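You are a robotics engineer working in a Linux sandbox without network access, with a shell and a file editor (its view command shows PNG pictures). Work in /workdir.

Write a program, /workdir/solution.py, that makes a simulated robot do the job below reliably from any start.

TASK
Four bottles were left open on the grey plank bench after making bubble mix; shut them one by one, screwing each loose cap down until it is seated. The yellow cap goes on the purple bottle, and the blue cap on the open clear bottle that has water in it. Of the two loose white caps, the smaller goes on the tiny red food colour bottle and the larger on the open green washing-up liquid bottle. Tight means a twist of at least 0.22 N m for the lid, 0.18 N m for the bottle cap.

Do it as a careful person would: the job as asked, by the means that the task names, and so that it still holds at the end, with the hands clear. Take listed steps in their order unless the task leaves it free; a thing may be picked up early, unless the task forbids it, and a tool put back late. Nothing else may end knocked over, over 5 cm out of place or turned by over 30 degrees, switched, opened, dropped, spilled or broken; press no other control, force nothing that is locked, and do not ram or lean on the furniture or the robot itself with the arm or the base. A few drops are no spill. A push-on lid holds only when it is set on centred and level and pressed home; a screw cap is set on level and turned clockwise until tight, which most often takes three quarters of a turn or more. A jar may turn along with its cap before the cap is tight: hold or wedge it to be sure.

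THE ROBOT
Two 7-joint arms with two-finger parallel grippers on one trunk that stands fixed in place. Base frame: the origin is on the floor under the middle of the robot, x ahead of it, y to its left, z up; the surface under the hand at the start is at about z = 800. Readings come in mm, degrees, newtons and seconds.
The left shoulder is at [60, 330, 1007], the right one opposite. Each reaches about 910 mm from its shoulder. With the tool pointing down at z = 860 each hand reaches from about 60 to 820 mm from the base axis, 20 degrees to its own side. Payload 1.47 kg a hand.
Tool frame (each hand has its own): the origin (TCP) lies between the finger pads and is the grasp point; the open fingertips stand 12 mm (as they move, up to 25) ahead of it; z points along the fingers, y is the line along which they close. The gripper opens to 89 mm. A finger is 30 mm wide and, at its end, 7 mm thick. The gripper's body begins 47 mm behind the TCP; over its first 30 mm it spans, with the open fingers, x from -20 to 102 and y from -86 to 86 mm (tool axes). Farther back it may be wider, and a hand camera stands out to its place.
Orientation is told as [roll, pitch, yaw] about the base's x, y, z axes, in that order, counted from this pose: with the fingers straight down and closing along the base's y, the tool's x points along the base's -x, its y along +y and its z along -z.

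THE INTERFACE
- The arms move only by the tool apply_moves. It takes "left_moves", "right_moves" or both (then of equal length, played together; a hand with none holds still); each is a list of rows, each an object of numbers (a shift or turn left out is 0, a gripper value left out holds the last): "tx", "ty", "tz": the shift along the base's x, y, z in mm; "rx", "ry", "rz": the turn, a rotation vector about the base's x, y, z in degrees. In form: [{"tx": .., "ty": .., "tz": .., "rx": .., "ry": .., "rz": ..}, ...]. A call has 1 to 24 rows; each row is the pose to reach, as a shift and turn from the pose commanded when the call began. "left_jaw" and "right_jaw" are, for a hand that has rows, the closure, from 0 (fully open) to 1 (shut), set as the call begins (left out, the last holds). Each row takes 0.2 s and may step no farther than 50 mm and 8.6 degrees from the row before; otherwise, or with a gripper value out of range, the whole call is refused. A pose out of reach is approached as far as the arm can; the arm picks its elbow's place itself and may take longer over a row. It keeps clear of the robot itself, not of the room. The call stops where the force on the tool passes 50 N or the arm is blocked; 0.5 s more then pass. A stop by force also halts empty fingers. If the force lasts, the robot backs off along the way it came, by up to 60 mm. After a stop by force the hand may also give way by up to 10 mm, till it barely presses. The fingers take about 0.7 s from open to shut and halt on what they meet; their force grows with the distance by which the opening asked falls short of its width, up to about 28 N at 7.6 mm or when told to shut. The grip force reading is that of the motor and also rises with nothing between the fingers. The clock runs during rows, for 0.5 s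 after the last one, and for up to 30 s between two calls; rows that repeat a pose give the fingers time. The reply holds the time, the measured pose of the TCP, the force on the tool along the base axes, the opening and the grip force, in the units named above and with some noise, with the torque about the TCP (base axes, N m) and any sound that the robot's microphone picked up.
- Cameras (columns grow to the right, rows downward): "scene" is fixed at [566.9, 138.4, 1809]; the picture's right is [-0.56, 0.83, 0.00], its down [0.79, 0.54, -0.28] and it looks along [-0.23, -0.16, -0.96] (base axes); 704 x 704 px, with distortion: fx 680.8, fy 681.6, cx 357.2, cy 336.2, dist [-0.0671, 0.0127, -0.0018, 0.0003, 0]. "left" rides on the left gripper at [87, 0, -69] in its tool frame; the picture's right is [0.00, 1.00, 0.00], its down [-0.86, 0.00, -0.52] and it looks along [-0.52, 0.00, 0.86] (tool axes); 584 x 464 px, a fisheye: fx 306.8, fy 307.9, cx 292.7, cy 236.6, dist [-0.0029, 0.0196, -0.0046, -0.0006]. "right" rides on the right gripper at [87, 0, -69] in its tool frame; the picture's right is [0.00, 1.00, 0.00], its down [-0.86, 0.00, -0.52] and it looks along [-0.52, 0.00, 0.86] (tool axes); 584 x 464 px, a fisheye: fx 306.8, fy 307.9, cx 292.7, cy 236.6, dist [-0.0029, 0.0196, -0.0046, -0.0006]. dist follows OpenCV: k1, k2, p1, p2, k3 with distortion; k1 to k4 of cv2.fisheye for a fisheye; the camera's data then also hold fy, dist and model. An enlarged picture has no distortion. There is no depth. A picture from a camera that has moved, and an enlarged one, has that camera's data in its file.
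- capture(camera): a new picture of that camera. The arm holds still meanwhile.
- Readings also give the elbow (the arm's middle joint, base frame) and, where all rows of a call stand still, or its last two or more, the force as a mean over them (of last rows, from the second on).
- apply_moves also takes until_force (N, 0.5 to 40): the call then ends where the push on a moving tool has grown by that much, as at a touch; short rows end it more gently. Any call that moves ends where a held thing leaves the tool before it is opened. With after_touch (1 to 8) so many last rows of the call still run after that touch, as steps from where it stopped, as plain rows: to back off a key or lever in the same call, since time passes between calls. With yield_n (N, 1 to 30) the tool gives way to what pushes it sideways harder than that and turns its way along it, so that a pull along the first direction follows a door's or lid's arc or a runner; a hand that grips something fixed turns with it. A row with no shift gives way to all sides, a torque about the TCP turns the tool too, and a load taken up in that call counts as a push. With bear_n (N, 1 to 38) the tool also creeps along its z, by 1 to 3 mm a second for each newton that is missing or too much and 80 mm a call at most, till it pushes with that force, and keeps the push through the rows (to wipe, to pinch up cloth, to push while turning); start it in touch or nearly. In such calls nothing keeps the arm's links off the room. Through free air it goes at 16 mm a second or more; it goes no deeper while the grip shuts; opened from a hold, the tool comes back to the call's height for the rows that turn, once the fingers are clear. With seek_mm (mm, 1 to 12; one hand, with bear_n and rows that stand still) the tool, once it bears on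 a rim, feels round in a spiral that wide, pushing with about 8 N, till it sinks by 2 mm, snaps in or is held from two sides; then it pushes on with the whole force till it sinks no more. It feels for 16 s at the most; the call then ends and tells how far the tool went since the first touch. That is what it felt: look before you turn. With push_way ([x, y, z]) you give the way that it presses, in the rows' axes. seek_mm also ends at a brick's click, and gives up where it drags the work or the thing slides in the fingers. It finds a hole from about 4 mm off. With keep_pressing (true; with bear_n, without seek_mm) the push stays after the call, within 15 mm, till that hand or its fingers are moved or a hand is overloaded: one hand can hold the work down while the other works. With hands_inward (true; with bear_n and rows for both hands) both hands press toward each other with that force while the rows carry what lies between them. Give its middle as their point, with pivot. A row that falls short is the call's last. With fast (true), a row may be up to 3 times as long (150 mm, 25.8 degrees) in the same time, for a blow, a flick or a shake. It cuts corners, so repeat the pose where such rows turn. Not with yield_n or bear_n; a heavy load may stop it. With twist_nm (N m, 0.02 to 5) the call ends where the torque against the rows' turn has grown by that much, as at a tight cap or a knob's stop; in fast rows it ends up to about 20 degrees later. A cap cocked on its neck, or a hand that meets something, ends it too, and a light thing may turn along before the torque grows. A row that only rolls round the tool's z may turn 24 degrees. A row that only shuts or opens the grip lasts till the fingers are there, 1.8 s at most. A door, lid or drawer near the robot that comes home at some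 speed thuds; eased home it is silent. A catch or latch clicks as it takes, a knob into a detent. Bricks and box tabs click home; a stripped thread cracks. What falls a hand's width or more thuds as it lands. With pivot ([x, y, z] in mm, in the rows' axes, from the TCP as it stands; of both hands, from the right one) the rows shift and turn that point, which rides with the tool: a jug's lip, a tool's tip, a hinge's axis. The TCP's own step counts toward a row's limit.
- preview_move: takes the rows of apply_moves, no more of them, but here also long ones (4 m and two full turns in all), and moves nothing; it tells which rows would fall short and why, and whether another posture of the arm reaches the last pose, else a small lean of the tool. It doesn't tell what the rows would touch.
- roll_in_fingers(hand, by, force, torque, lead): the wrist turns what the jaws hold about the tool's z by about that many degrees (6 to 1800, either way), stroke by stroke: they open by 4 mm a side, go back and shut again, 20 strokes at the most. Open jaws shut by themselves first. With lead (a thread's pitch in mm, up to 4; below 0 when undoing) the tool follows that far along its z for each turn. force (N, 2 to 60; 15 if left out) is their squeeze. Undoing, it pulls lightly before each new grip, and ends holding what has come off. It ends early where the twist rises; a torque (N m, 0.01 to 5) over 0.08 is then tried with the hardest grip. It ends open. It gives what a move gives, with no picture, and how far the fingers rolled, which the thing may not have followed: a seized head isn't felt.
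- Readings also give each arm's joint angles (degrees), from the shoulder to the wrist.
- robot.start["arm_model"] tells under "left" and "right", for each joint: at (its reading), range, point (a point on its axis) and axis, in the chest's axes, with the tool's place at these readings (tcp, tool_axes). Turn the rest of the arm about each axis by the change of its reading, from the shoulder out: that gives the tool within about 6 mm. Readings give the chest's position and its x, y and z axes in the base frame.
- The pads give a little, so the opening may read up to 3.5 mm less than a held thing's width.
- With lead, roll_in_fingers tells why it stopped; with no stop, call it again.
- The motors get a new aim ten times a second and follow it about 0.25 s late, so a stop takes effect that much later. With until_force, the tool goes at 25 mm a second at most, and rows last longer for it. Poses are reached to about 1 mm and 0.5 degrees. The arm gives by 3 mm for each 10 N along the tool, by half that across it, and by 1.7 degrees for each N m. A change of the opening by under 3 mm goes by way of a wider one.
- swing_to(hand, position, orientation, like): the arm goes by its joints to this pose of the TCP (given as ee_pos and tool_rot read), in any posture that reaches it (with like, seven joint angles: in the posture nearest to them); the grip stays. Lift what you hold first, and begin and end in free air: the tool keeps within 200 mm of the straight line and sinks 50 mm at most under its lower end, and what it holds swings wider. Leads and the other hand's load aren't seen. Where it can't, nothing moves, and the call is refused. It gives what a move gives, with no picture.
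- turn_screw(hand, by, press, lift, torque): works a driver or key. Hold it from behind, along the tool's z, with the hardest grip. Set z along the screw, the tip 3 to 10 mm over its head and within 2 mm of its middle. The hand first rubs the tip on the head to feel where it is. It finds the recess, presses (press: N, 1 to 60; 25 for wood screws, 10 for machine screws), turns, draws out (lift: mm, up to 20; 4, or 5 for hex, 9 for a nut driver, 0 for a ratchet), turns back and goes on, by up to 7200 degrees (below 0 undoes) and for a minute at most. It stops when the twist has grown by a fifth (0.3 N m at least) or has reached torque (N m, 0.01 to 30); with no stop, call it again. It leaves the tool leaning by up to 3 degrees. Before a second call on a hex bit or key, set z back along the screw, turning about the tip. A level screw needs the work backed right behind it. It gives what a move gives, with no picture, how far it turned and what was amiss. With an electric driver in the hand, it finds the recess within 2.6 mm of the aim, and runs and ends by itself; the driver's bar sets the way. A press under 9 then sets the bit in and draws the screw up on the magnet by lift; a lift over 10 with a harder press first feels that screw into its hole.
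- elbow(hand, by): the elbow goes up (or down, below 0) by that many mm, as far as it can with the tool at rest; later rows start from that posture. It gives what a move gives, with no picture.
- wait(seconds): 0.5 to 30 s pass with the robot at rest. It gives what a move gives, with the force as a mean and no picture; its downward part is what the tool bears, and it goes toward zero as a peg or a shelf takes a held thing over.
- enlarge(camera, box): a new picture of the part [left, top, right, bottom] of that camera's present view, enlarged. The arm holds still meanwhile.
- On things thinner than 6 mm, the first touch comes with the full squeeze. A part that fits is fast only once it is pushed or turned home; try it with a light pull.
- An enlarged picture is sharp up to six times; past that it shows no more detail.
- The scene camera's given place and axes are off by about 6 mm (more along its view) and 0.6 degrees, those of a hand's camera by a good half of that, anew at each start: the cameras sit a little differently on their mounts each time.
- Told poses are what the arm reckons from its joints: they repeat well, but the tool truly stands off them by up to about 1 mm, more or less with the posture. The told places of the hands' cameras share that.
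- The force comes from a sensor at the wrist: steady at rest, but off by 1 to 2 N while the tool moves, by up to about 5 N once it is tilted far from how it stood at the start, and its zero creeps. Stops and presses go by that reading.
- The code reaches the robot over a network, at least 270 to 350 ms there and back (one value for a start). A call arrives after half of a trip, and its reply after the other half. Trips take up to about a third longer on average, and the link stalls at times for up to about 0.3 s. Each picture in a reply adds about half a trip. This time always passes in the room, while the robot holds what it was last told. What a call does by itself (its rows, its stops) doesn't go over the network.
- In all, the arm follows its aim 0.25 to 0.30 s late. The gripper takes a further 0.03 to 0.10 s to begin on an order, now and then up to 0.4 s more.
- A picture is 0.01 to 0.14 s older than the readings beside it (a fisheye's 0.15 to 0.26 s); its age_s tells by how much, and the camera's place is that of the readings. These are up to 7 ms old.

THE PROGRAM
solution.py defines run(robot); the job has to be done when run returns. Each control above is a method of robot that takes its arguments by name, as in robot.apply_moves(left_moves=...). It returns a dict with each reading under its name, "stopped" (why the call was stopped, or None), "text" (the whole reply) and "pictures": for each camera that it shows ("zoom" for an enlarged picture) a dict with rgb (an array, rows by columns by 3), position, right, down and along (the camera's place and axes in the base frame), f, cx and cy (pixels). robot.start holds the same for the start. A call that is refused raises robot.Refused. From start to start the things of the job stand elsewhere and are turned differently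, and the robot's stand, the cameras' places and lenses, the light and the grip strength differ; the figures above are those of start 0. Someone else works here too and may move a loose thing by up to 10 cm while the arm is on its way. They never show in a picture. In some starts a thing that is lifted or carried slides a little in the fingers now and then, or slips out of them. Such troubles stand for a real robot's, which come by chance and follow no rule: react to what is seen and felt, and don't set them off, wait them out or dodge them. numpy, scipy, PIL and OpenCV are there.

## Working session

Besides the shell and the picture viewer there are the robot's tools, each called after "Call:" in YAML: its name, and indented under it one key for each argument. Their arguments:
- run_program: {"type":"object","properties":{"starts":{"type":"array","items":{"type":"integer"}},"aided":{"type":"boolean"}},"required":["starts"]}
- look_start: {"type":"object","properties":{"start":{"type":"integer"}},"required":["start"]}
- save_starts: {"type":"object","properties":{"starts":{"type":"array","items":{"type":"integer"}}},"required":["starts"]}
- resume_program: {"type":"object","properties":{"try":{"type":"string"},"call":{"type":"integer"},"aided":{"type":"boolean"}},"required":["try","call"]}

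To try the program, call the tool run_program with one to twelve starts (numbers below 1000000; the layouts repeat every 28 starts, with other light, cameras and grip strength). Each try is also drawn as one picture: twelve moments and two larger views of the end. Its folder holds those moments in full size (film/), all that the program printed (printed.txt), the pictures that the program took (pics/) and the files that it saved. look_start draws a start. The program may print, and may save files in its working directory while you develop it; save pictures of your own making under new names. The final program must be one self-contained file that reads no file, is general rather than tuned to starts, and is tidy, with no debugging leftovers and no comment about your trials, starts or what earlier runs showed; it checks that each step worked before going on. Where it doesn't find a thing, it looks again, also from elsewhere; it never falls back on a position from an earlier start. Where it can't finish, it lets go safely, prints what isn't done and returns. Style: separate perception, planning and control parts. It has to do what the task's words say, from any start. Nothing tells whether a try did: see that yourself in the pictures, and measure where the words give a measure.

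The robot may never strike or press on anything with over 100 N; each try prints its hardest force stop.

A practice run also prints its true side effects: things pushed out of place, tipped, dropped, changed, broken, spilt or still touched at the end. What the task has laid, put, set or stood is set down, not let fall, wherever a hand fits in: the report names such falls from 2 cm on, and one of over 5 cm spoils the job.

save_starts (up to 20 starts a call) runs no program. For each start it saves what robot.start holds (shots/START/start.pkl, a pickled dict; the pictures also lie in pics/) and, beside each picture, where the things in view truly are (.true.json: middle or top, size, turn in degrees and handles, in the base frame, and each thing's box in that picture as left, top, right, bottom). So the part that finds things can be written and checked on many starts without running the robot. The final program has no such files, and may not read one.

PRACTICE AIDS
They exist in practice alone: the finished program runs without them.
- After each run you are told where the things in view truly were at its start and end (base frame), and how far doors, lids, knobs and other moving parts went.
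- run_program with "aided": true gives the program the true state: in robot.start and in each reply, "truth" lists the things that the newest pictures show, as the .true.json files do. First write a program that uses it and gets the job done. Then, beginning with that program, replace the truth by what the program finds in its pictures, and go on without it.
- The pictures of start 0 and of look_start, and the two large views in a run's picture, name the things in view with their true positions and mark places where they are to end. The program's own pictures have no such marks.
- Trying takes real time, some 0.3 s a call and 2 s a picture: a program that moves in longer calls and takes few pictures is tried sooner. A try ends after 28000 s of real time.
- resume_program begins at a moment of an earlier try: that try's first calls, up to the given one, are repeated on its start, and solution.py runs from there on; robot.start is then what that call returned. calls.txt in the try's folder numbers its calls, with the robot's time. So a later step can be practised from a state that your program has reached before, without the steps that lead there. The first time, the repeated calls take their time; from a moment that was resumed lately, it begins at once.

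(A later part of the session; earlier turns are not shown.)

```bash
cd /workdir && wc -l src/*.py && cat src/a_common.py src/b_perception.py
```

```text
  106 src/a_common.py
  374 src/b_perception.py
  598 src/c_planning.py
  177 src/d_motion.py
  164 src/e_lookout.py
  399 src/f_job.py
 1818 total
"""Screw four loose caps onto their bottles with two arms.

One hand takes a bottle from the side and holds it (drawing it nearer if the other hand cannot
reach it); the other brings the cap from above and turns it, stroke by stroke, until the wrist
feels that it is tight.  Lengths are in mm, angles in degrees, all in the base frame.
"""
from collections import Counter
from contextlib import suppress
from dataclasses import dataclass, replace
from itertools import islice

import cv2
import numpy as np
from scipy.ndimage import map_coordinates
from scipy.optimize import least_squares
from scipy.spatial import ConvexHull
from scipy.spatial.transform import Rotation

# ======================================================================================
# The things of the job
# ======================================================================================

BENCH = 800.0
SEATED_RISE = 3.5         # the top of a tight cap stands this far above the mouth
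LOOSE_RISE = 6.0          # and that of a cap that is only set on, this far
SIDES = ("left", "right")
UP = np.array([0.0, 0.0, 1.0])


@dataclass(frozen=True)
class Cap:
    name: str
    colour: str
    radius: float
    height: float

    @property
    def top(self):
        return BENCH + self.height


@dataclass(frozen=True)
class Bottle:
    name: str
    colour: str
    radius: float
    height: float
    shoulder: float       # height up to which the body keeps its full width
    rings: tuple          # depth below the mouth and radius of the round edges of its neck
    patch: tuple          # depth, inner and outer radius of the ring that shows its colour
    cap: Cap
    tight: float          # twist at which its cap is tight, N m
    squeeze: float        # opening that is asked of the holding hand: soft bottles take no full grip

    @property
    def top(self):
        return BENCH + self.height


BOTTLES = (
    Bottle("purple bottle", "purple", 27.0, 133.0, 95.0, ((0, 13.3), (0, 14.5), (16.5, 17.7)), (38, 20, 25),
           Cap("yellow cap", "yellow", 18.0, 16.0), 0.22, 48.5),
    Bottle("clear bottle", "clear", 31.5, 184.0, 135.0,
           ((0, 11.0), (0, 11.9), (12.6, 13.2), (12.6, 14.0), (15.5, 14.1), (17, 15.3)), (14, 12.5, 15),
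           Cap("blue cap", "blue", 15.0, 14.0), 0.18, 56.0),
    Bottle("red bottle", "red", 15.0, 73.0, 46.0, ((0, 7.6), (0, 8.8), (15.5, 12.0)), (26, 11.5, 14),
           Cap("small white cap", "white", 12.0, 16.0), 0.22, 0.0),
    Bottle("green bottle", "green", 28.0, 163.0, 122.0, ((0, 11.6), (0, 12.8), (16.5, 15.8)), (38, 19, 25),
           Cap("large white cap", "white", 16.0, 16.0), 0.22, 50.5),
)
CAPS = tuple(bottle.cap for bottle in BOTTLES)


class Setback(Exception):
    """A step did not work out; the bottle can be tried again from a fresh look."""


def at(xy, z):
    return np.array([xy[0], xy[1], z], float)


def direction(heading):
    return np.array([np.cos(np.radians(heading)), np.sin(np.radians(heading)), 0.0])


def heading_of(vector):
    return float(np.degrees(np.arctan2(vector[1], vector[0])))


def wrap(angle):
    return (angle + 180.0) % 360.0 - 180.0


def tool_axes(heading, dip=90.0):
    """Tool axes (columns) with level jaws and the fingers `dip` below the horizontal.

    The fingers point along `heading`; with the fingers straight down, the camera stands out that way.
    """
    ahead, c, s = direction(heading), np.cos(np.radians(dip)), np.sin(np.radians(dip))
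    x, z = s * ahead + c * UP, c * ahead - s * UP
    return np.column_stack([x, np.cross(z, x), z])


def other(side):
    return SIDES[1 - SIDES.index(side)]


# ======================================================================================
# Perception: finding round things in pictures, and learning how the cameras sit
# ======================================================================================

BENCH_AREA = (np.array([590.0, 0.0]), np.array([330.0, 560.0]))      # middle and half size of a search
NUDGE = 115.0             # someone else may move a thing about this far

# Range of hue (degrees), range of saturation, least brightness.
COLOURS = {
    "purple": ((240, 295), (0.25, 1.0), 0.12),
    "clear": ((195, 250), (0.08, 0.47), 0.2),
    "red": ((335, 375), (0.4, 1.0), 0.1),
    "green": ((62, 135), (0.15, 0.7), 0.18),
    "yellow": ((36, 68), (0.35, 1.0), 0.25),
    "blue": ((182, 228), (0.3, 1.0), 0.3),
    "white": ((-180, 540), (-1.0, 0.3), 0.3),
}
# A pale face also has to stand out from what surrounds it: weights of red, green and blue, and by how much.
PALE = {"white": ((0.33, 0.33, 0.33), 0.4), "clear": ((-1.0, 0.0, 1.0), 0.1)}
SURROUND = 11.0
CLEAR_EDGES = 0.47        # the score from which the edges of a cap count as seen
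FAINT_EDGES = 0.3         # and those of a cap that the fingers feel, and shade
WHOLE, NEAR_HALF, FAR_HALF = 0, 1, -1


@dataclass(frozen=True)
class Looks:
    """What shows of a thing from above."""
    circles: tuple        # height and radius of its round edges, and which part of them shows
    patch: tuple          # height, inner and outer radius and colour of a plain face
    least: float          # the score from which it counts as seen
    cap: Cap = None       # the cap, if that is what shows
    on_edge: bool = False

    @property
    def top(self):
        return self.circles[0][0]


def cap_looks(cap, top, least=0.72):
    outline = (top - 0.7, cap.radius - 0.25, FAR_HALF), (top - cap.height, cap.radius - 0.25, NEAR_HALF)
    return Looks(outline, (top, 0.0, cap.radius - 3.0, cap.colour), least, cap)


def looks_of(thing, rise=None):
    """How a thing looks; `rise` tells how far the cap on a bottle stands above its mouth."""
    if isinstance(thing, Cap):
        return cap_looks(thing, thing.top)
    if rise is not None:
        return cap_looks(thing.cap, thing.top + rise, 0.55)
    circles = tuple((thing.top - depth, radius, WHOLE) for depth, radius in thing.rings)
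    body = (thing.top - thing.patch[0], *thing.patch[1:], thing.colour)
    return Looks(circles, body, 0.38 if thing.colour == "clear" else 0.5)


def remounted(position, axes, offset):
    """A camera's pose, moved by a shift and a turn along its own axes."""
    return position + axes @ offset[:3], axes @ Rotation.from_rotvec(offset[3:], degrees=True).as_matrix()


class Picture:
    def __init__(self, camera, data, mounts):
        self.camera, self.data, self.mounts = camera, data, mounts
        self.told = np.array(data["position"]), np.column_stack([data[k] for k in ("right", "down", "along")])
        self.size = np.array(data["rgb"].shape[1::-1])

    @property
    def pose(self):
        return remounted(*self.told, self.mounts[self.camera])

    def pixels(self, points):
        position, axes = self.pose
        x, y, z = np.moveaxis((points - position) @ axes, -1, 0)
        model, k = self.data.get("model"), self.data.get("dist")
        if model == "fisheye":
            r = np.hypot(x, y) + 1e-9
            angle = np.arctan2(r, z)
            bent = angle * np.polyval([*k[::-1], 1.0], angle ** 2) / r
            u, v = x * bent, y * bent
        else:
            u, v = x / np.maximum(z, 1e-3), y / np.maximum(z, 1e-3)
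            if model:
                r2 = np.minimum(u * u + v * v, 2.0)
                gain = np.polyval([k[4], k[1], k[0], 1.0], r2)
                u, v = (u * gain + 2 * k[2] * u * v + k[3] * (r2 + 2 * u * u),
                        v * gain + 2 * k[3] * u * v + k[2] * (r2 + 2 * v * v))
        f = self.data["f"]
        return np.stack([f * u + self.data["cx"], self.data.get("fy", f) * v + self.data["cy"]], -1) - 0.5

    def shows(self, point, border=0.0):
        pixel = self.pixels(point)
        return bool((pixel > border).all() and (pixel < self.size - border).all())

    def fineness(self, point):
        """Pixels to a millimetre at this point."""
        return self.data["f"] / np.linalg.norm(point - self.pose[0])

    def plan_view(self, middle, cells, scale, z):
        """The level plane at height z as seen from above: rows run along x, columns along y."""
        x, y = (m + np.arange(-n, n + 1) / scale for m, n in zip(middle, cells))
        pixels = self.pixels(np.dstack(np.broadcast_arrays(x[:, None], y[None], z))).astype(np.float32)
        excess = self.fineness(at(middle, z)) / scale
        image = self.data["rgb"].astype(np.float32) / 255.0
        if excess > 1.3:
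            image = cv2.GaussianBlur(image, (0, 0), 0.4 * excess)
        return cv2.remap(image, pixels[..., 0], pixels[..., 1], cv2.INTER_LINEAR)


def edge_directions(view):
    """For each pixel, twice the angle of its colour edge as a complex number, short where there is none."""
    dx, dy = np.gradient(cv2.GaussianBlur(np.log(view + 0.08), (0, 0), 1.0), axis=(0, 1))
    return ((dx + 1j * dy) ** 2).sum(2) / ((dx * dx + dy * dy).sum(2) + 0.03 ** 2)


def offsets(reach):
    steps = np.arange(-int(reach) - 3, int(reach) + 4)
    return steps[:, None] + 1j * steps[None]


def roundness(edges, radius, facing):
    """How well the edges around each pixel run along a circle: 1 for a clean one, 0 for straight stripes.

    With a direction in `facing` (a complex number), only that half of the circle counts.
    """
    around = offsets(radius)
    weight = np.exp(-0.5 * ((np.abs(around) - radius) / 0.8) ** 2) * ((around * np.conj(facing)).real >= 0)
    kernel = weight / weight.sum() * np.exp(2j * np.angle(around))
    return cv2.filter2D(edges.real, -1, kernel.real) + cv2.filter2D(edges.imag, -1, kernel.imag)


def ring_mean(values, inner, outer):
    distance = np.abs(offsets(outer))
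    ring = ((distance >= inner) & (distance <= outer)).astype(np.float32)
    return cv2.filter2D(values.astype(np.float32), -1, ring / ring.sum())


def colour_match(view, scale, inner, outer, colour):
    """How well a ring around each pixel shows this colour, from 0 to 1."""
    (first, last), (palest, fullest), darkest = COLOURS[colour]
    hue, saturation, brightness = cv2.split(cv2.cvtColor(view, cv2.COLOR_RGB2HSV))
    fits = ((hue - first) % 360 < last - first) & (saturation > palest) & (saturation <= fullest)
    match = np.clip(ring_mean(fits & (brightness > darkest), inner * scale, outer * scale) / 0.55, 0.0, 1.0)
    if colour in PALE:
        weights, enough = PALE[colour]
        tone = np.log(view + 0.08) @ np.array(weights, np.float32)
        around = ring_mean(tone, (outer + 4.0) * scale, (outer + SURROUND) * scale)
        if inner:
            around = np.maximum(around, ring_mean(tone, 0.0, (inner - 3.0) * scale))
        match *= np.clip((ring_mean(tone, inner * scale, outer * scale) - around) / enough, 0.0, 1.0)
    return match


def likeness(picture, looks, middle, half, scale):
    """A map of how much the picture looks like the thing standing at each place."""
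    widest = max([circle[1] for circle in looks.circles] + [looks.patch[2] + SURROUND])
    border = int(widest * scale) + 6
    cells = np.ceil(np.broadcast_to(half, 2) * scale).astype(int) + border
    facing, circles = complex(*(picture.pose[0][:2] - middle)), looks.circles
    if abs(facing) < 1.5 * np.max(half):
        facing, circles = 0j, [circle for circle in circles if circle[2] != NEAR_HALF]
    z, inner, outer, colour = looks.patch
    view = picture.plan_view(middle, cells, scale, z)
    score = colour_match(view, scale, inner, outer, colour)
    if circles:
        edges = {z: edge_directions(picture.plan_view(middle, cells, scale, z)) for z in {c[0] for c in circles}}
        score *= np.mean([roundness(edges[z], radius * scale, part * facing) for z, radius, part in circles], 0)
    else:
        alone = 1.0 - colour_match(view, scale, outer + 7.0, outer + SURROUND, colour)
        score = cv2.GaussianBlur(score * alone, (0, 0), 3.0 * scale)
    return score[border:-border, border:-border]


def peaks(picture, looks, middle, half, scale, count=1):
    """The best places (score, xy) for a thing within a box."""
    score = likeness(picture, looks, middle, half, scale)
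    found = []
    for _ in range(count):
        row, column = np.add(np.unravel_index(score[1:-1, 1:-1].argmax(), np.subtract(score.shape, 2)), 1)
        cell = np.array([row, column], float)
        for axis, (a, b, c) in enumerate((score[row - 1:row + 2, column], score[row, column - 1:column + 2])):
            cell[axis] += np.clip(0.5 * (a - c) / min(a - 2 * b + c, -1e-9), -0.5, 0.5)
        found.append((float(score[row, column]), middle + (cell - np.array(score.shape) // 2) / scale))
        cv2.circle(score, (int(column), int(row)), int(25 * scale), -1.0, -1)
    return found


def find_near(picture, looks, xy, within):
    """The best place (score, xy) for a thing that is expected near xy."""
    scale = float(np.clip(1.5 * picture.fineness(at(xy, looks.top)), 1.2, 5.0))
    if within * scale > 130:
        xy, within = peaks(picture, looks, xy, within, max(1.2, 130 / within))[0][1], 4.0
    return peaks(picture, looks, xy, within, scale)[0]


def outlines(cap, centres, axes, eye):
    """Rows of points along the edges of a cap that a camera sees, one for each pose (middle and axis)."""
    along = ((eye - centres) * axes).sum(1, keepdims=True)
    toward = eye - centres - along * axes
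    distance = np.linalg.norm(toward, axis=1, keepdims=True) + 1e-6
    toward, near = toward / distance, np.where(along < 0.0, -axes, axes)
    graze = np.arccos(np.minimum(cap.radius / distance, 1.0))
    # round the near face, along one side, back over the far rim, and along the other side
    corners = [1, -1, 1, 1, -1, -1], [0, 1, 1, 1, 1, 1], [1, 1, 1, -1, -1, 1]
    sides, rounds, ends = (np.interp(np.arange(61), [0, 20, 36, 40, 56, 60], values) for values in corners)
    angle, height = graze * sides + 2 * np.pi * rounds, ends * (cap.height / 2 - 0.3)
    out = np.cos(angle)[..., None] * toward[:, None] + np.sin(angle)[..., None] * np.cross(near, toward)[:, None]
    return centres[:, None] + (cap.radius - 0.25) * out + height[:, None] * near[:, None]


def edge_scores(picture, lines, scale):
    """How well the picture's edges, taken at `scale` pixels to a millimetre, run along each row of points."""
    zoom, pixels = scale / picture.fineness(lines[0, 0]), picture.pixels(lines)
    first = np.clip(pixels.min((0, 1)) - 6.0 / zoom, 0, picture.size - 4).astype(int)
    last = np.clip(pixels.max((0, 1)) + 6.0 / zoom, first + 4, picture.size).astype(int)
    part = picture.data["rgb"][first[1]:last[1], first[0]:last[0]].astype(np.float32) / 255.0
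    part = cv2.resize(part, None, fx=zoom, fy=zoom, interpolation=cv2.INTER_AREA if zoom < 1.0 else cv2.INTER_LINEAR)
    pixels = (pixels - first + 0.5) * zoom - 0.5
    column, row = np.moveaxis((pixels[:, 1:] + pixels[:, :-1]) / 2, -1, 0)
    seen = map_coordinates(edge_directions(part), [row, column], order=1)
    run = np.diff(pixels[..., 1] + 1j * pixels[..., 0])
    return -(seen * np.exp(-2j * np.angle(run)) * np.abs(run)).real.sum(1) / np.abs(run).sum(1)


def best_pose(picture, cap, centres, axes, scale=3.0):
    """Of many poses of a cap, the one (score, middle, axis) whose outline the picture shows best."""
    centres, axes = (poses.reshape(-1, 3) for poses in np.broadcast_arrays(centres, axes))
    scale = min(scale, 2.0 * picture.fineness(centres[0]))
    scores = edge_scores(picture, outlines(cap, centres, axes, picture.pose[0]), scale)
    best = scores.argmax()
    return float(scores[best]), centres[best], axes[best]


def fit_level(picture, cap, middle, within):
    """The best pose of a level cap near a point."""
    middle = best_pose(picture, cap, grid(middle, within, 0.7), UP, 2.0)[1]
    return best_pose(picture, cap, grid(middle, 0.9, 0.1), UP)


def fit_on_edge(picture, cap, xy, within):
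    """The best pose of a cap that stands on its edge on the bench, near xy."""
    middle, heading = at(xy, BENCH + cap.radius), 0.0
    for half, step, turns, scale in ((within, 1.2, np.arange(0, 180, 10), 1.3), (2.0, 0.4, np.arange(-10, 11, 2), 3.0)):
        axes = np.array([direction(heading + turn) for turn in turns])
        score, middle, axis = best_pose(picture, cap, grid(middle, half, step)[:, None], axes, scale)
        heading = heading_of(axis)
    return score, middle, axis


def is_hollow(picture, cap, middle):
    """Whether a level cap shows its inside: then its rim is brighter than what lies just within."""
    ring = np.array([direction(heading) for heading in range(0, 360, 12)])
    radii = cap.radius - np.array([0.4, 0.7, 1.0, 1.3, 2.8, 3.2, 3.6])
    column, row = np.moveaxis(picture.pixels(middle + cap.height / 2 * UP + radii[:, None, None] * ring), -1, 0)
    tone = np.log(map_coordinates(picture.data["rgb"].mean(2), [row, column], order=1) + 20.0)
    return np.median(tone[:4].max(0) - tone[4:].mean(0)) > 0.14


def grid(middle, half, step):
    """Level places round a point."""
    steps = np.arange(-half, half + step / 2, step)
    return middle + np.stack(np.broadcast_arrays(steps[:, None], steps[None], 0.0), -1).reshape(-1, 3)


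class Sighting:
    """A point on a thing's axis as one picture shows it, and which way the thing's top faces."""

    def __init__(self, picture, score, point, facing=UP):
        position, axes = picture.pose
        self.camera, self.told, self.mounts = picture.camera, picture.told, picture.mounts
        self.ray, self.z, self.score, self.facing = (point - position) @ axes, point[2], score, facing

    @property
    def xy(self):
        position, axes = remounted(*self.told, self.mounts[self.camera])
        ray = axes @ self.ray
        return (position + ray * (self.z - position[2]) / ray[2])[:2]


class Rig:
    """How the cameras really sit, learnt from things that were seen from several places."""

    CAMERAS = ("scene", *SIDES)
    DOUBT = np.array([[6, 6, 12, 0.6, 0.6, 0.6], [3, 3, 3, 0.35, 0.35, 0.35], [3, 3, 3, 0.35, 0.35, 0.35]])

    def __init__(self):
        self.mounts = {camera: np.zeros(6) for camera in self.CAMERAS}
        self.groups = []

    def learn(self, groups):
        """Take in groups of sightings, each of one thing that stood still, and fit the mounts anew."""
        self.groups += [group for group in groups if len(group) > 1]
        seen = [(number, sighting) for number, group in enumerate(self.groups) for sighting in group]
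        if not seen:
            return
        owner, camera = np.array([(number, self.CAMERAS.index(s.camera)) for number, s in seen]).T
        origins, axes, rays, heights = map(np.array, zip(*[(*s.told, s.ray, s.z) for _, s in seen]))
        scatter = np.clip(np.linalg.norm(rays, axis=1), 150.0, 400.0) / 1000.0

        def misfit(values, slack):
            mounts, places = values[:18].reshape(3, 6), values[18:].reshape(-1, 2)
            start = origins + np.einsum("nij,nj->ni", axes, mounts[camera, :3])
            way = np.einsum("nij,nj->ni", axes, Rotation.from_rotvec(mounts[camera, 3:], degrees=True).apply(rays))
            hits = start + way * ((heights - start[:, 2]) / way[:, 2])[:, None]
            error = (hits[:, :2] - places[owner]) / (scatter[:, None] + slack)
            size = (error ** 2).sum(1, keepdims=True) / 4.0 + 1e-9
            return np.concatenate([(error * np.sqrt(np.log1p(size) / size)).ravel(), (mounts / self.DOUBT).ravel()])

        values = np.concatenate([*self.mounts.values(), *[np.median([s.xy for s in g], 0) for g in self.groups]])
        for slack in (5.0, 1.0, 0.0):
            values = least_squares(misfit, values, args=(slack,), max_nfev=30).x
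        self.mounts.update(zip(self.CAMERAS, values[:18].reshape(3, 6)))


class Eyes:
    """Takes pictures and finds things in them."""

    def __init__(self, link):
        self.link, self.rig = link, Rig()

    def picture(self, camera, box=None):
        return Picture(camera, self.link.picture(camera, box), self.rig.mounts)

    def close_up(self, wide, point, reach=45.0):
        half = np.clip(reach * wide.fineness(point), wide.size.max() / 12, wide.size.min() / 2 - 1)
        middle = np.clip(wide.pixels(point), half, wide.size - half)
        return self.picture(wide.camera, [*(middle - half), *(middle + half)])

    @staticmethod
    def spot(picture, looks, xy, within):
        """The thing's sighting if the picture shows it near xy, else None."""
        if not picture.shows(at(xy, looks.top)):
            return None
        score, xy = find_near(picture, looks, xy, within)
        return Sighting(picture, score, at(xy, looks.top)) if score > looks.least else None

    def measure(self, picture, looks, xy, within):
        """As spot, for a thing that is known to be there.  A cap goes by its edges alone: its top may glare."""
        if looks.cap is None:
            return self.spot(picture, looks, xy, within)
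        if looks.on_edge:
            fit = fit_on_edge(picture, looks.cap, xy, within)
        else:
            fit = fit_level(picture, looks.cap, at(xy, looks.top - looks.cap.height / 2), within)
        return Sighting(picture, *fit) if fit[0] > CLEAR_EDGES else None

    def confirms(self, wide, looks, xy):
        """Whether a thing is still at its place; an enlarged picture settles a doubt."""
        lenient = replace(looks, least=0.75 * looks.least)
        return bool(self.measure(wide, looks, xy, 4.0)
                    or self.measure(self.close_up(wide, at(xy, looks.top)), lenient, xy, 5.0))

    def search(self, wide, looks, middle, half):
        """Go through the likeliest places in a box, and make sure of each in an enlarged picture."""
        for score, xy in peaks(wide, looks, middle, half, 1.0, 3):
            if score > 0.6 * looks.least and wide.shows(at(xy, looks.top)):
                sighting = self.spot(self.close_up(wide, at(xy, looks.top)), looks, xy, 6.0)
                if sighting:
                    return sighting
        return None

    def search_cap(self, wide, cap, middle, half, taken):
        """Find a cap on the bench, whichever way up it lies, but not at a place that is taken."""
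        upright = looks_of(cap)
        for looks, count in ((upright, 3), (replace(upright, circles=()), 8)):
            for score, xy in peaks(wide, looks, middle, half, 1.0, count):
                if score < 0.4 or not wide.shows(at(xy, cap.top)) or any(np.linalg.norm(xy - t) < 22.0 for t in taken):
                    continue
                close = self.close_up(wide, at(xy, cap.top))
                fits = fit_level(close, cap, at(xy, BENCH + cap.height / 2), 10.0), fit_on_edge(close, cap, xy, 10.0)
                score, centre, facing = max(fits, key=lambda fit: fit[0])
                if score > 0.75:
                    return Sighting(close, score, centre, -UP if facing[2] and is_hollow(close, cap, centre) else facing)
        return None
```

```bash
cd /workdir && cat src/c_planning.py src/d_motion.py
```

```text
# ======================================================================================
# Planning: arm model, clearances, and the choice of grips
# ======================================================================================

FULL_OPENING = 89.0
TRAVEL_Z = 1045.0         # a hand pointing down clears every bottle at this height
SWING_Z = 1110.0          # height at which an arm changes its posture
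CAP_GRIP = 13.0           # the TCP stands this far above the top of a gripped cap
LOOK_RISE = 82.0          # from this far above a mouth, the hand's camera sees it past the held cap
CARRY_LIFT = 10.0         # a bottle is carried this far above the bench
TWIST_LIMIT = 150.0       # a hand pointing down turns this far from facing away from its shoulder
MARGIN = 8.0              # least clearance that a plan keeps
TIPPING = (120.0, 30.0)   # the dip of the fingers before and after they tip a cap over


def beads(start, end, radius):
    """Spheres (x, y, z, r) that fill a capsule."""
    start, end = np.asarray(start, float), np.asarray(end, float)
    count = int(np.ceil(np.linalg.norm(end - start) / radius)) + 1
    return np.column_stack([np.linspace(start, end, count), np.full(count, radius)])


def fingertip(opening):
    """How far the fingertips stand ahead of the TCP."""
    return float(np.interp(opening, [30, 60, 89], [25, 21, 12]))


def hand_shape(opening):
    """The hand as spheres in the tool frame."""
    pad, tip = opening / 2, fingertip(opening)
    knuckle_y, knuckle_z = np.interp(opening, [30, 60, 89], [58, 69, 78]), tip - 75
    parts = [beads([0, -29, -70], [0, 29, -70], 23), beads([8, -29, -70], [8, 29, -70], 23),
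             beads([2, -22, -105], [2, 22, -105], 31), beads([0, -9, -135], [0, 9, -135], 37),
             beads([0, 0, -150], [0, 0, -225], 39), beads([0, -44, -163], [0, 44, -163], 12),
             beads([91, -9, -83], [91, 9, -83], 17), beads([80, 0, -95], [38, 0, -119], 8)]
    for y in (-1, 1):
        parts += [beads([x, y * (pad + 4), tip - 4], [x, y * (pad + 4), tip - 38], 5) for x in (-10, 10)]
        parts += [beads([0, y * (pad + 7), tip - 14], [0, y * (pad + 10), tip - 46], 8),
                  beads([0, y * (pad + 10), tip - 46], [0, y * knuckle_y, knuckle_z], 9),
                  beads([0, y * knuckle_y, knuckle_z], [0, y * 45, -82], 9),
                  beads([-9, y * 40, -58], [17, y * 40, -58], 11),
                  beads([-47, y * 9, -90], [-47, y * 9, -109], 11)]
    return np.vstack(parts)


def placed(shape, position, axes):
    """Spheres of the tool frame, moved to one or many tool positions."""
    centres = shape[:, :3] @ axes.T + np.asarray(position, float)[..., None, :]
    radii = np.broadcast_to(shape[:, 3:], centres.shape[:-1] + (1,))
    return np.concatenate([centres, radii], -1)


def gap_between(a, b):
    """Least gap between two sets of spheres."""
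    a, b = a.reshape(-1, 4), b.reshape(-1, 4)
    distance = np.linalg.norm(a[:, None, :3] - b[None, :, :3], axis=2)
    return float((distance - a[:, None, 3] - b[None, :, 3]).min())


def columns_of(thing, xy):
    """A thing as upright cylinders (x, y, radius, top)."""
    if isinstance(thing, Cap):
        return [(*xy, thing.radius, thing.top)]
    neck = thing.cap.radius
    return [(*xy, thing.radius, BENCH + thing.shoulder),
            (*xy, (thing.radius + neck) / 2 + 2, thing.top - 21.0),
            (*xy, neck, thing.top + LOOSE_RISE)]


def overhead_z(thing):
    """The height from which a hand comes down on a thing."""
    return max(TRAVEL_Z, thing.top + LOOK_RISE)


def crowding(xy, places):
    """What it costs to stand a bottle so near to other things that hands lack room."""
    return sum(1.5 * max(0.0, 130.0 - np.linalg.norm(xy - place)) for place in places.values())


def gap_to_columns(spheres, columns):
    """Least gap from each set of spheres (last two axes) to the cylinders."""
    if not len(columns):
        return np.full(spheres.shape[:-2], np.inf)
    s = spheres[..., None, :]
    out = np.hypot(s[..., 0] - columns[:, 0], s[..., 1] - columns[:, 1]) - columns[:, 2]
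    over = s[..., 2] - columns[:, 3]
    distance = np.hypot(np.maximum(out, 0), np.maximum(over, 0)) + np.minimum(np.maximum(out, over), 0)
    return (distance - s[..., 3]).min((-1, -2))


def line(start, end, step=15.0):
    start, end = np.asarray(start, float), np.asarray(end, float)
    return np.linspace(start, end, int(np.ceil(np.linalg.norm(end - start) / step)) + 1)


def waypoints(stops, step):
    return np.vstack([stops[:1]] + [line(a, b, step)[1:] for a, b in zip(stops, stops[1:])])


def in_sight(eye, point, radius, spheres, columns):
    """Whether nothing stands between a camera and a round face."""
    path = line(point, eye, 12.0)
    cone = np.column_stack([path, np.linspace(radius, 0.0, len(path))])[1:-4]
    return gap_between(cone, spheres) > 0 and gap_to_columns(cone, columns) > 0


def next_probe(misses):
    """The likeliest offset of a neck from its measured place, given those at which a cap met its rim."""
    places = grid(np.zeros(3), 4.0, 0.1)[:, :2]
    odds = np.exp(-0.5 * (np.linalg.norm(places, axis=1) / 1.1) ** 2)
    for miss in misses:
        odds *= 1.0 - 0.85 * np.exp(-(np.linalg.norm(places - miss, axis=1) / 0.85) ** 4)
    return places[odds.argmax()]


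def tipping_pose(cap, on_edge, middle, heading, dip):
    """The tool's place and axes in a grip that tips a cap over without the fingers' corners meeting the bench."""
    aside, height = (7.5, cap.radius) if on_edge else (0.0, cap.height / 2)
    past_middle = min(2.0, (height - 1.5 - (15.0 + aside) / 2) / np.sin(np.radians(TIPPING[0])))
    axes = tool_axes(heading, dip)
    return middle + axes @ [aside, 0.0, past_middle - fingertip(2 * cap.radius)], axes


class Arm:
    """Kinematics of one arm, from the robot's own model."""

    def __init__(self, start, side):
        model, chest = start["arm_model"][side], np.array(start["chest axes"]).T
        origin = np.array(start["chest position"])
        self.home = np.array(model["at"])
        self.limits = np.array(model["range"]) + [8.0, -8.0]
        self.points = np.array(model["point"]) @ chest.T + origin
        self.axes = np.array(model["axis"]) @ chest.T
        self.axes /= np.linalg.norm(self.axes, axis=1, keepdims=True)
        self.tcp = chest @ np.array(model["tcp"]) + origin
        self.tool = chest @ np.array(model["tool_axes"]).T
        self.shoulder = self.points[0]
        self.sense = np.sign(self.axes[0, 2])

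    def forward(self, joints):
        """Tool positions and axes, joint points and joint axes for rows of joint angles."""
        turn, shift = np.tile(np.eye(3), (len(joints), 1, 1)), np.zeros((len(joints), 3))
        points, axes = [], []
        for point, axis, angle in zip(self.points, self.axes, (joints - self.home).T):
            points.append(turn @ point + shift)
            axes.append(turn @ axis)
            turn = turn @ Rotation.from_rotvec(np.radians(angle)[:, None] * axis).as_matrix()
            shift = points[-1] - turn @ point
        return turn @ self.tcp + shift, turn @ self.tool, np.stack(points, 1), np.stack(axes, 1)

    def inverse(self, positions, axes, seeds):
        """Elbow-up joint angles for rows of tool poses, and which of them were reached."""
        count = max(len(np.atleast_2d(positions)), len(np.atleast_2d(seeds)))
        joints = np.array(np.broadcast_to(seeds, (count, 7)), float)
        joints[:, 2] = 0.0
        free, lever = [0, 1, 3, 4, 5, 6], 200.0
        for _ in range(30):
            tcp, tool, points, spins = self.forward(joints)
            turn = Rotation.from_matrix(axes @ tool.transpose(0, 2, 1)).as_rotvec()
            error = np.hstack([positions - tcp, lever * turn])
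            reached = np.linalg.norm(error, axis=1) < 0.5
            if reached.all():
                break
            jacobian = np.concatenate([np.cross(spins, tcp[:, None] - points), lever * spins], 2)[:, free]
            normal = jacobian @ jacobian.transpose(0, 2, 1) + 100.0 * np.eye(6)
            step = np.degrees(np.linalg.solve(normal, jacobian @ error[..., None])[..., 0])
            joints[:, free] += step / np.maximum(1.0, np.abs(step).max(1, keepdims=True) / 25.0)
            joints = np.clip(joints, *self.limits.T)
        return joints, reached & (joints[:, 3] > 42.0)

    def bearing(self, xy):
        return heading_of(np.asarray(xy)[:2] - self.shoulder[:2])

    def pointing_down(self, position, heading):
        """Joint angles with the wrist in its plain posture, or None out of reach."""
        bearing = self.bearing(position)
        twist = wrap(heading - bearing)
        seed = [self.sense * bearing, 15, 0, 95, 0, 70, -self.sense * twist]
        joints, reached = self.inverse(position, tool_axes(heading), seed)
        return joints[0] if reached[0] and abs(twist) <= TWIST_LIMIT else None

    def from_the_side(self, position, axes):
        """The postures that reach a pose with the tool nearly level."""
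        swivel = self.sense * self.bearing(position - 250.0 * axes[:, 2])
        seeds = [[swivel, 30, 0, 95, roll, 60, spin] for roll in (-120, 120) for spin in (-100, 0, 100)]
        joints, reached = self.inverse(position, axes, seeds)
        found = joints[reached & (joints[:, 5] > 20.0)]
        return found[np.unique(np.sign(found[:, 4]), return_index=True)[1]]

    def links(self, joints):
        """The arm from its shoulder to its wrist as spheres, for rows of joint angles."""
        tcp, tool, points, _ = self.forward(np.atleast_2d(joints))
        stops = [points[:, 1], points[:, 3], points[:, 5], tcp - 255.0 * tool[:, :, 2]]
        parts = []
        for start, end, radii in zip(stops, stops[1:], ([65] * 6, [65] * 3 + [58] * 5, [58, 52, 46])):
            share = np.linspace(0, 1, len(radii))[:, None]
            centres = start[:, None] * (1 - share) + end[:, None] * share
            parts.append(np.dstack([centres, np.broadcast_to(radii, centres.shape[:2])]))
        return np.concatenate(parts, 1)


@dataclass
class SideGrip:
    """How a hand takes a bottle from the side."""
    bottle: Bottle
    heading: float

    def __post_init__(self):
        small = self.bottle.shoulder < 60.0
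        self.axes = tool_axes(self.heading, 16.5 if small else 15.0)
        self.depth = 14.0 if small else 8.0
        self.height = BENCH + (36.0 if small else 46.0)
        self.opening = min(FULL_OPENING, 2 * self.bottle.radius + 26.0)
        hand = placed(hand_shape(2 * self.bottle.radius), self.position([0.0, 0.0]), self.axes)
        self.load = np.vstack([hand, [0.0, 0.0, BENCH, self.bottle.radius + 3.0]])

    def position(self, xy):
        return at(xy, self.height) - self.depth * self.axes[:, 2]

    def stand_off(self, xy):
        """Where the open hand waits, with its fingertips short of the bottle."""
        back = self.bottle.radius + fingertip(self.opening) - self.depth + 8.0
        return self.position(xy) - back * self.axes[:, 2]

    def overhead(self, xy):
        return at(self.stand_off(xy), SWING_Z)

    def loaded(self, xy):
        """The hand, and last the foot of the bottle in it, as spheres."""
        return self.load + [xy[0], xy[1], 0.0, 0.0]

    def way_in(self, xy, step):
        return waypoints([self.overhead(xy), self.stand_off(xy), self.position(xy)], step)

    def swept(self, xy):
        """The room that the open hand takes up on its way in, as spheres."""
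        return placed(hand_shape(self.opening), self.way_in(xy, 15.0), self.axes).reshape(-1, 4)


@dataclass
class Descent:
    """How a hand pointing down gets its fingers round a cap."""
    side: str
    opening: float
    heading: float            # the roomiest heading
    stroke: tuple             # first and last heading of the widest clockwise turn that is free
    room: np.ndarray          # what the hand sweeps on its way down, as spheres


@dataclass
class SetPlan:
    """How one hand takes a cap from the bench and sets it on its bottle."""
    pick: Descent
    seat: Descent
    room: np.ndarray


@dataclass
class TipPlan:
    """How one hand takes an overturned cap to a roomy spot and tips it over there."""
    pick: Descent
    spot: np.ndarray
    heading: float
    room: np.ndarray


@dataclass
class HoldPlan:
    """How a hand takes a bottle from the side, and where it carries it."""
    holder: str
    grip: SideGrip
    route: list               # places of the bottle, from where it stands to where it is wanted
    posture: np.ndarray       # joint angles above the stand-off place
    joints: np.ndarray        # joint angles at the end of the route
    body: np.ndarray          # the holding arm and hand there, as spheres
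    sequel: object = None     # the plan for what happens there

    @property
    def room(self):
        carried = map(self.grip.loaded, waypoints(self.route, 40.0))
        return np.vstack([self.grip.swept(self.route[0]), *carried, self.body, self.sequel.room])


class Planner:
    """Chooses grips and places that keep both arms clear of everything on the bench."""

    def __init__(self, start):
        self.arms = {side: Arm(start, side) for side in SIDES}
        self.known = np.zeros((0, 2))
        self.front = None
        self.bounds = np.zeros((0, 3))
        self.fence = []
        self.failures = []        # hand, thing and heading of the tries that went wrong
        self.overturned = {}      # the caps that do not lie upright, and which way their top faces

    def rest(self, side):
        """A place beside the work where a hand hides nothing from the scene camera."""
        shoulder = self.arms[side].shoulder
        return np.array([shoulder[0] + 290.0, shoulder[1] * 1.45, SWING_Z])

    def waiting_place(self, side):
        """Where a hand waits with a cap: beside the work, but over the bench."""
        return np.array([self.front + 70.0, self.rest(side)[1], TRAVEL_Z])

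    def learn(self, places):
        """Take the bench as clear among and beside the things of the job, and fence off what lies behind."""
        self.known = np.vstack([self.known, *places.values()])
        self.front = self.front or float(np.median(np.sort(self.known[:, 0])[:len(CAPS)]))
        behind = self.known[self.known[:, 0] > self.front]
        hull = ConvexHull(np.vstack([behind, [[self.front, -1100.0], [self.front, 1100.0], [self.front + 50.0, 0.0]]]))
        posts = [xy + 115.0 * bound[:2] for ends, bound in zip(hull.points[hull.simplices], hull.equations)
                 if bound[0] > 0 for xy in line(*ends, 70.0)]
        self.fence = [(*xy, 40.0, BENCH + 170.0) for xy in posts
                      if abs(xy[1]) < 750.0 and np.linalg.norm(self.known - xy, axis=1).min() > 185.0]
        flanks = [[0.0, sign, -(sign * self.known[:, 1]).max() - 80.0] for sign in (-1.0, 1.0)]
        self.bounds = np.vstack([hull.equations, flanks])

    def obstacles(self, places, without=()):
        columns = [c for thing, xy in places.items() if thing not in without for c in columns_of(thing, xy)]
< truncated lines 321-464 >
...s):
        """How to move a neighbour aside so that the work on a bottle can go on, or None."""
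        wanted = [places[thing] for thing in (bottle, bottle.cap) if thing in places]
        neighbours = [b for b in BOTTLES if b in places and (b != bottle or b.cap in self.overturned)]
        for neighbour in sorted(neighbours, key=lambda thing: np.linalg.norm(wanted - places[thing], axis=1).min()):
            others = {thing: xy for thing, xy in places.items() if thing != neighbour}
            plan = self.next_step(bottle, others)
            if plan is None:
                continue
            room = plan.room
            room = room[room[:, 2] - room[:, 3] < neighbour.top + 50.0]

            def drawback(_, goal):
                gap = gap_to_columns(room, np.array(columns_of(neighbour, goal)))
                return 3.0 * max(0.0, 50.0 - gap) + crowding(goal, others) if gap > 3 * MARGIN else np.inf

            hold = self.clearing(neighbour, places, drawback, lambda moved: self.next_step(bottle, moved))
            if hold:
                return hold
        return None

    def clearing(self, bottle, places, drawback, sequel):
        """The cheapest move of a bottle after which `sequel` finds a plan, or None."""
        refused = []
        for hold in islice(self.moves(bottle, places, drawback), 120):
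            goal = hold.route[-1]
            if len(refused) < 8 and all(np.linalg.norm(goal - xy) > 30.0 for xy in refused):
                hold.sequel = sequel({**places, bottle: goal})
                if hold.sequel:
                    return hold
                refused.append(goal)
        return None

    def putting_back(self, bottle, places, home):
        """How to carry a bottle to where it belongs, or at least nearer to it, or None."""
        within = min(38.0, np.linalg.norm(places[bottle] - home) - 12.0)

        def drawback(_, goal):
            distance = np.linalg.norm(goal - home)
            return 8.0 * distance if distance < within else np.inf

        return next(self.moves(bottle, places, drawback), None)

    def moves(self, bottle, places, drawback):
        """Those holds after which the hand can let go at the end of the route."""
        columns = self.obstacles(places, without=(bottle,))
        for hold in self.holds(bottle, places[bottle], columns, drawback):
            grip, goal = hold.grip, hold.route[-1]
            if (gap_to_columns(grip.swept(goal), columns) > MARGIN
                    and self.follow(hold.holder, grip.way_in(goal, 40.0), grip.axes, hold.joints, columns) is not None):
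                yield hold

    def holds(self, bottle, xy, columns, drawback):
        """Ways to take a bottle and carry it, the cheapest first.

        `drawback` gives the extra cost of bringing it to a place with a hand, infinite where that is of no use.
        """
        options = []
        for grip, gap in self.grips(bottle, xy, columns):
            for route, length, room in self.routes(grip, xy, columns):
                for holder in SIDES:
                    extra = drawback(holder, route[-1])
                    if extra < np.inf:
                        slant = abs(grip.heading - self.arms[holder].bearing(xy))
                        cost = length + 40.0 * (length > 0) + 0.5 * slant + 8.0 * max(0.0, 28.0 - min(gap, room))
                        cost += extra + 200.0 * self.distrust(holder, bottle, grip.heading)
                        options.append((cost, holder, grip, route))
        return self.reachable(options, columns)

    @staticmethod
    def grips(bottle, xy, columns):
        """The side grips that the open hand has room for, each with its least gap."""
        for heading in np.arange(-96.0, 97.0, 6.0):
            grip = SideGrip(bottle, heading)
            gap = gap_to_columns(grip.swept(xy), columns)
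            if gap > MARGIN:
                yield grip, gap

    def routes(self, grip, xy, columns):
        """Free ways (stops, length, least gap) to carry a bottle without turning the hand."""
        pitch, cells = 25.0, 12
        ahead, aside = direction(grip.heading)[:2], direction(grip.heading + 90.0)[:2]
        steps = pitch * np.arange(-cells, cells + 1)
        grid = xy + steps[:, None, None] * ahead + steps[None, :, None] * aside
        allowed = (grid @ self.bounds[:, :2].T + self.bounds[:, 2]).max(2) < 20.0
        room = np.full(allowed.shape, -1.0)
        room[allowed] = [gap_to_columns(grip.loaded(place), columns) for place in grid[allowed]]
        middle = np.array([cells, cells])
        yield [xy], 0.0, np.inf
        least = min(MARGIN + 4.0, room[cells, cells])
        for goal in np.argwhere(room > 2 * MARGIN):
            for corners in ([], [[goal[0], cells]], [[cells, goal[1]]]):
                stops = np.array([middle, *corners, goal])
                lengths = np.linalg.norm(np.diff(stops, axis=0), axis=1)
                gap = room[tuple(np.rint(waypoints(stops, 0.5)).astype(int).T)].min()
                if lengths.all() and gap >= least:
                    yield list(grid[tuple(stops.T)]), pitch * lengths.sum(), gap
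                    break

    def reachable(self, options, columns):
        """Those options (cost, hand, grip, route) that the arm can follow, the cheapest first."""
        postures = {}
        for _, holder, grip, route in sorted(options, key=lambda option: option[0]):
            key = holder, grip.heading
            if key not in postures:
                postures[key] = self.postures(holder, grip, route[0], columns)
            if postures[key] is None:
                continue
            above, gripping = postures[key]
            path = np.array([grip.position(place) for place in waypoints(route, 40.0)])
            joints = self.follow(holder, path, grip.axes, gripping, columns)
            if joints is not None:
                body = np.vstack([self.arms[holder].links(joints[-1])[0], grip.loaded(route[-1])[:-1]])
                yield HoldPlan(holder, grip, route, above, joints[-1], body)

    def follow(self, side, positions, axes, seed, columns):
        """Joint angles along a path if the arm's links stay clear all the way, else None."""
        arm = self.arms[side]
        joints, reached = arm.inverse(positions, axes, seed)
        if not reached.all() or (joints[:, 5] < 15.0).any() or np.abs(np.diff(joints, axis=0)).max(initial=0) > 30:
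            return None
        links = arm.links(joints)
        above_bench = (links[..., 2] - links[..., 3]).min() - BENCH
        idle = self.arms[other(side)].shoulder
        trunk = np.array([[idle[0], idle[1], 115.0, idle[2] + 300.0], [-100.0, 0.0, 60.0, 2500.0]])
        gap = min(above_bench, gap_to_columns(links, np.vstack([columns, trunk])).min())
        return joints if gap > 2 * MARGIN else None

    def postures(self, side, grip, xy, columns):
        """Joint angles above the bottle and at the grip, or None."""
        for seed in self.arms[side].from_the_side(grip.position(xy), grip.axes):
            joints = self.follow(side, grip.way_in(xy, 40.0), grip.axes, seed, columns)
            if joints is not None:
                return joints[0], joints[-1]
        return None

# ======================================================================================
# Control: moving one hand
# ======================================================================================

LEVEL = np.diag([-1.0, 1.0, -1.0])      # the tool's axes at orientation [0, 0, 0]
ROW_KEYS = ("tx", "ty", "tz", "rx", "ry", "rz")
MAX_ROWS = 24


def note(*words):
    pass


class Link:
    """The robot, with its newest readings."""

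    def __init__(self, robot):
        self.robot = robot
        self.readings = robot.start

    def call(self, name, **arguments):
        try:
            reply = getattr(self.robot, name)(**arguments)
        except self.robot.Refused as refusal:
            raise Setback(f"{name} was refused: {refusal}") from None
        if "t" in reply:
            self.readings = reply
        return reply

    def picture(self, camera, box=None):
        if box is None:
            return self.call("capture", camera=camera)["pictures"][camera]
        return self.call("enlarge", camera=camera, box=[int(v) for v in box])["pictures"]["zoom"]


class Hand:
    """One hand.  Moves are reckoned from the commanded pose, which is steadier than the measured one."""

    def __init__(self, link, side, arm):
        self.link, self.side, self.arm = link, side, arm
        self.asked = FULL_OPENING
        self.take_stock()

    def take_stock(self):
        self.aim, self.aim_axes, self.arrivals = self.position, self.axes, 1

    def reading(self, name):
        return np.array(self.link.readings[f"{self.side}_{name}"])

    @property
    def position(self):
        return self.reading("ee_pos")

    @property
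    def axes(self):
        return Rotation.from_euler("xyz", self.reading("tool_rot"), degrees=True).as_matrix() @ LEVEL

    @property
    def opening(self):
        return float(self.reading("width"))

    @property
    def gripping(self):
        """Whether something keeps the fingers from closing as far as they were asked to."""
        return bool(self.opening > self.asked + 1.5)

    @property
    def pointing_down(self):
        return self.axes[2, 2] < -0.99

    @property
    def torque(self):
        return self.reading("ft_torque")

    @property
    def heading(self):
        """The way the hand faces, counted so that no turn crosses the wrist's limit."""
        return self.unwound(heading_of(self.aim_axes[:, 0] + self.aim_axes[:, 2]), self.aim)

    @property
    def body(self):
        """All that may hide something from a camera, as spheres: the arm with its bends, the hand, its load."""
        shape = np.vstack([hand_shape(self.opening), [[0.0, 0.0, 21.0, 26.0]] * self.gripping or np.zeros((0, 4))])
        arm = self.arm.links(self.reading("joint angles"))[0] + [0.0, 0.0, 0.0, 55.0]
        return np.vstack([arm, placed(shape, self.position, self.axes)])

    def unwound(self, heading, position):
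        bearing = self.arm.bearing(position)
        return bearing + wrap(heading - bearing)

    def play(self, rows, opening=None, **options):
        """Run rows (shift and turn); returns why the robot stopped them, if it did."""
        rows = np.array(rows, float)
        options[f"{self.side}_moves"] = [dict(zip(ROW_KEYS, row)) for row in rows.tolist()]
        if opening is not None:
            self.asked = opening
            options[f"{self.side}_jaw"] = float(np.clip(1.0 - opening / FULL_OPENING, 0.0, 1.0))
        stopped = self.link.call("apply_moves", **options)["stopped"]
        self.aim = self.aim + rows[-1, :3]
        self.aim_axes = Rotation.from_rotvec(rows[-1, 3:], degrees=True).as_matrix() @ self.aim_axes
        if stopped or "bear_n" in options:
            self.take_stock()
        return stopped

    def shift(self, offset, turn=(0.0, 0.0, 0.0), step=45.0, settle=1, **options):
        """A straight move, in as many calls as it needs; returns why the robot stopped, if it did."""
        whole = np.concatenate([offset, turn])
        turn_step = 20.0 if options.get("fast") else 8.0
        count = int(max(1, np.ceil(np.linalg.norm(offset) / step), np.ceil(np.linalg.norm(turn) / turn_step)))
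        shares = np.minimum(np.arange(count + settle + 1) / count, 1.0)
        for first in range(0, len(shares) - 1, MAX_ROWS - 2):
            part = shares[first + 1:first + MAX_ROWS - 1] - shares[first]
            stopped = self.play(part[:, None] * whole, **options)
            if stopped:
                return stopped
        return None

    def go(self, position, axes=None, **options):
        """Move straight through free air and check the arrival."""
        for attempt in range(3):
            turn = Rotation.from_matrix((self.aim_axes if axes is None else axes) @ self.aim_axes.T)
            stopped = self.shift(position - self.aim, turn.as_rotvec(degrees=True), **options)
            if stopped:
                raise Setback(f"the {self.side} hand was stopped: {stopped}")
            turn = Rotation.from_matrix(self.aim_axes @ self.axes.T)
            if np.linalg.norm(position - self.position) < 3.0 and turn.magnitude() < np.radians(1.5):
                self.arrivals = min(self.arrivals + 1, 5)
                self.aim = self.aim + (self.position - self.aim) / self.arrivals
                return
            note("off", position - self.position, round(np.degrees(turn.magnitude()), 1))
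            if attempt:
                self.take_stock()
        raise Setback(f"the {self.side} hand does not get to {np.round(position)}")

    def face(self, position, heading, **options):
        """Go to a pose with the fingers pointing down, turning the way that the wrist allows."""
        turn = self.unwound(heading, position) - self.heading
        if abs(turn) > 170.0:
            share = 1.0 - 90.0 / abs(turn)
            stopped = self.shift(share * (position - self.aim), share * turn * UP, settle=0, fast=True, **options)
            if stopped:
                raise Setback(f"the {self.side} hand was stopped: {stopped}")
        self.go(position, tool_axes(heading), fast=abs(turn) > 30.0, **options)

    def tilt(self, pivot, axes):
        """Turn the tool to these axes about a point that stands still."""
        turn = Rotation.from_matrix(axes @ self.aim_axes.T).as_rotvec(degrees=True)
        count = int(np.linalg.norm(turn) / 8.0) + 1
        turns = np.minimum(np.arange(1, count + 2) / count, 1.0)[:, None] * turn
        lever = self.aim - pivot
        stopped = self.play(np.hstack([Rotation.from_rotvec(turns, degrees=True).apply(lever) - lever, turns]))
        if stopped:
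            raise Setback(f"the {self.side} hand was stopped: {stopped}")

    def rise(self, z):
        if self.aim[2] < z - 1.0:
            self.go(at(self.aim, z))

    def touch_down(self, position, force):
        """Lower the hand toward a place; returns whether it met something on the way."""
        return bool(self.shift(position - self.aim, step=5.0, settle=0, until_force=force))

    def swing(self, position, axes, posture):
        """Change the arm's posture, high above the bench."""
        orientation = Rotation.from_matrix(axes @ LEVEL.T).as_euler("xyz", degrees=True)
        reply = self.link.call("swing_to", hand=self.side, position=position.tolist(),
                               orientation=orientation.tolist(), like=posture.tolist())
        self.take_stock()
        if reply["stopped"] or np.linalg.norm(position - self.position) > 15.0:
            raise Setback(f"the {self.side} arm did not swing to {np.round(position)}")

    def open_to(self, opening):
        self.play([np.zeros(6)], opening)
        if np.linalg.norm(self.position - self.aim) > 1.5 and not self.gripping:
            self.take_stock()
        return self.opening
```

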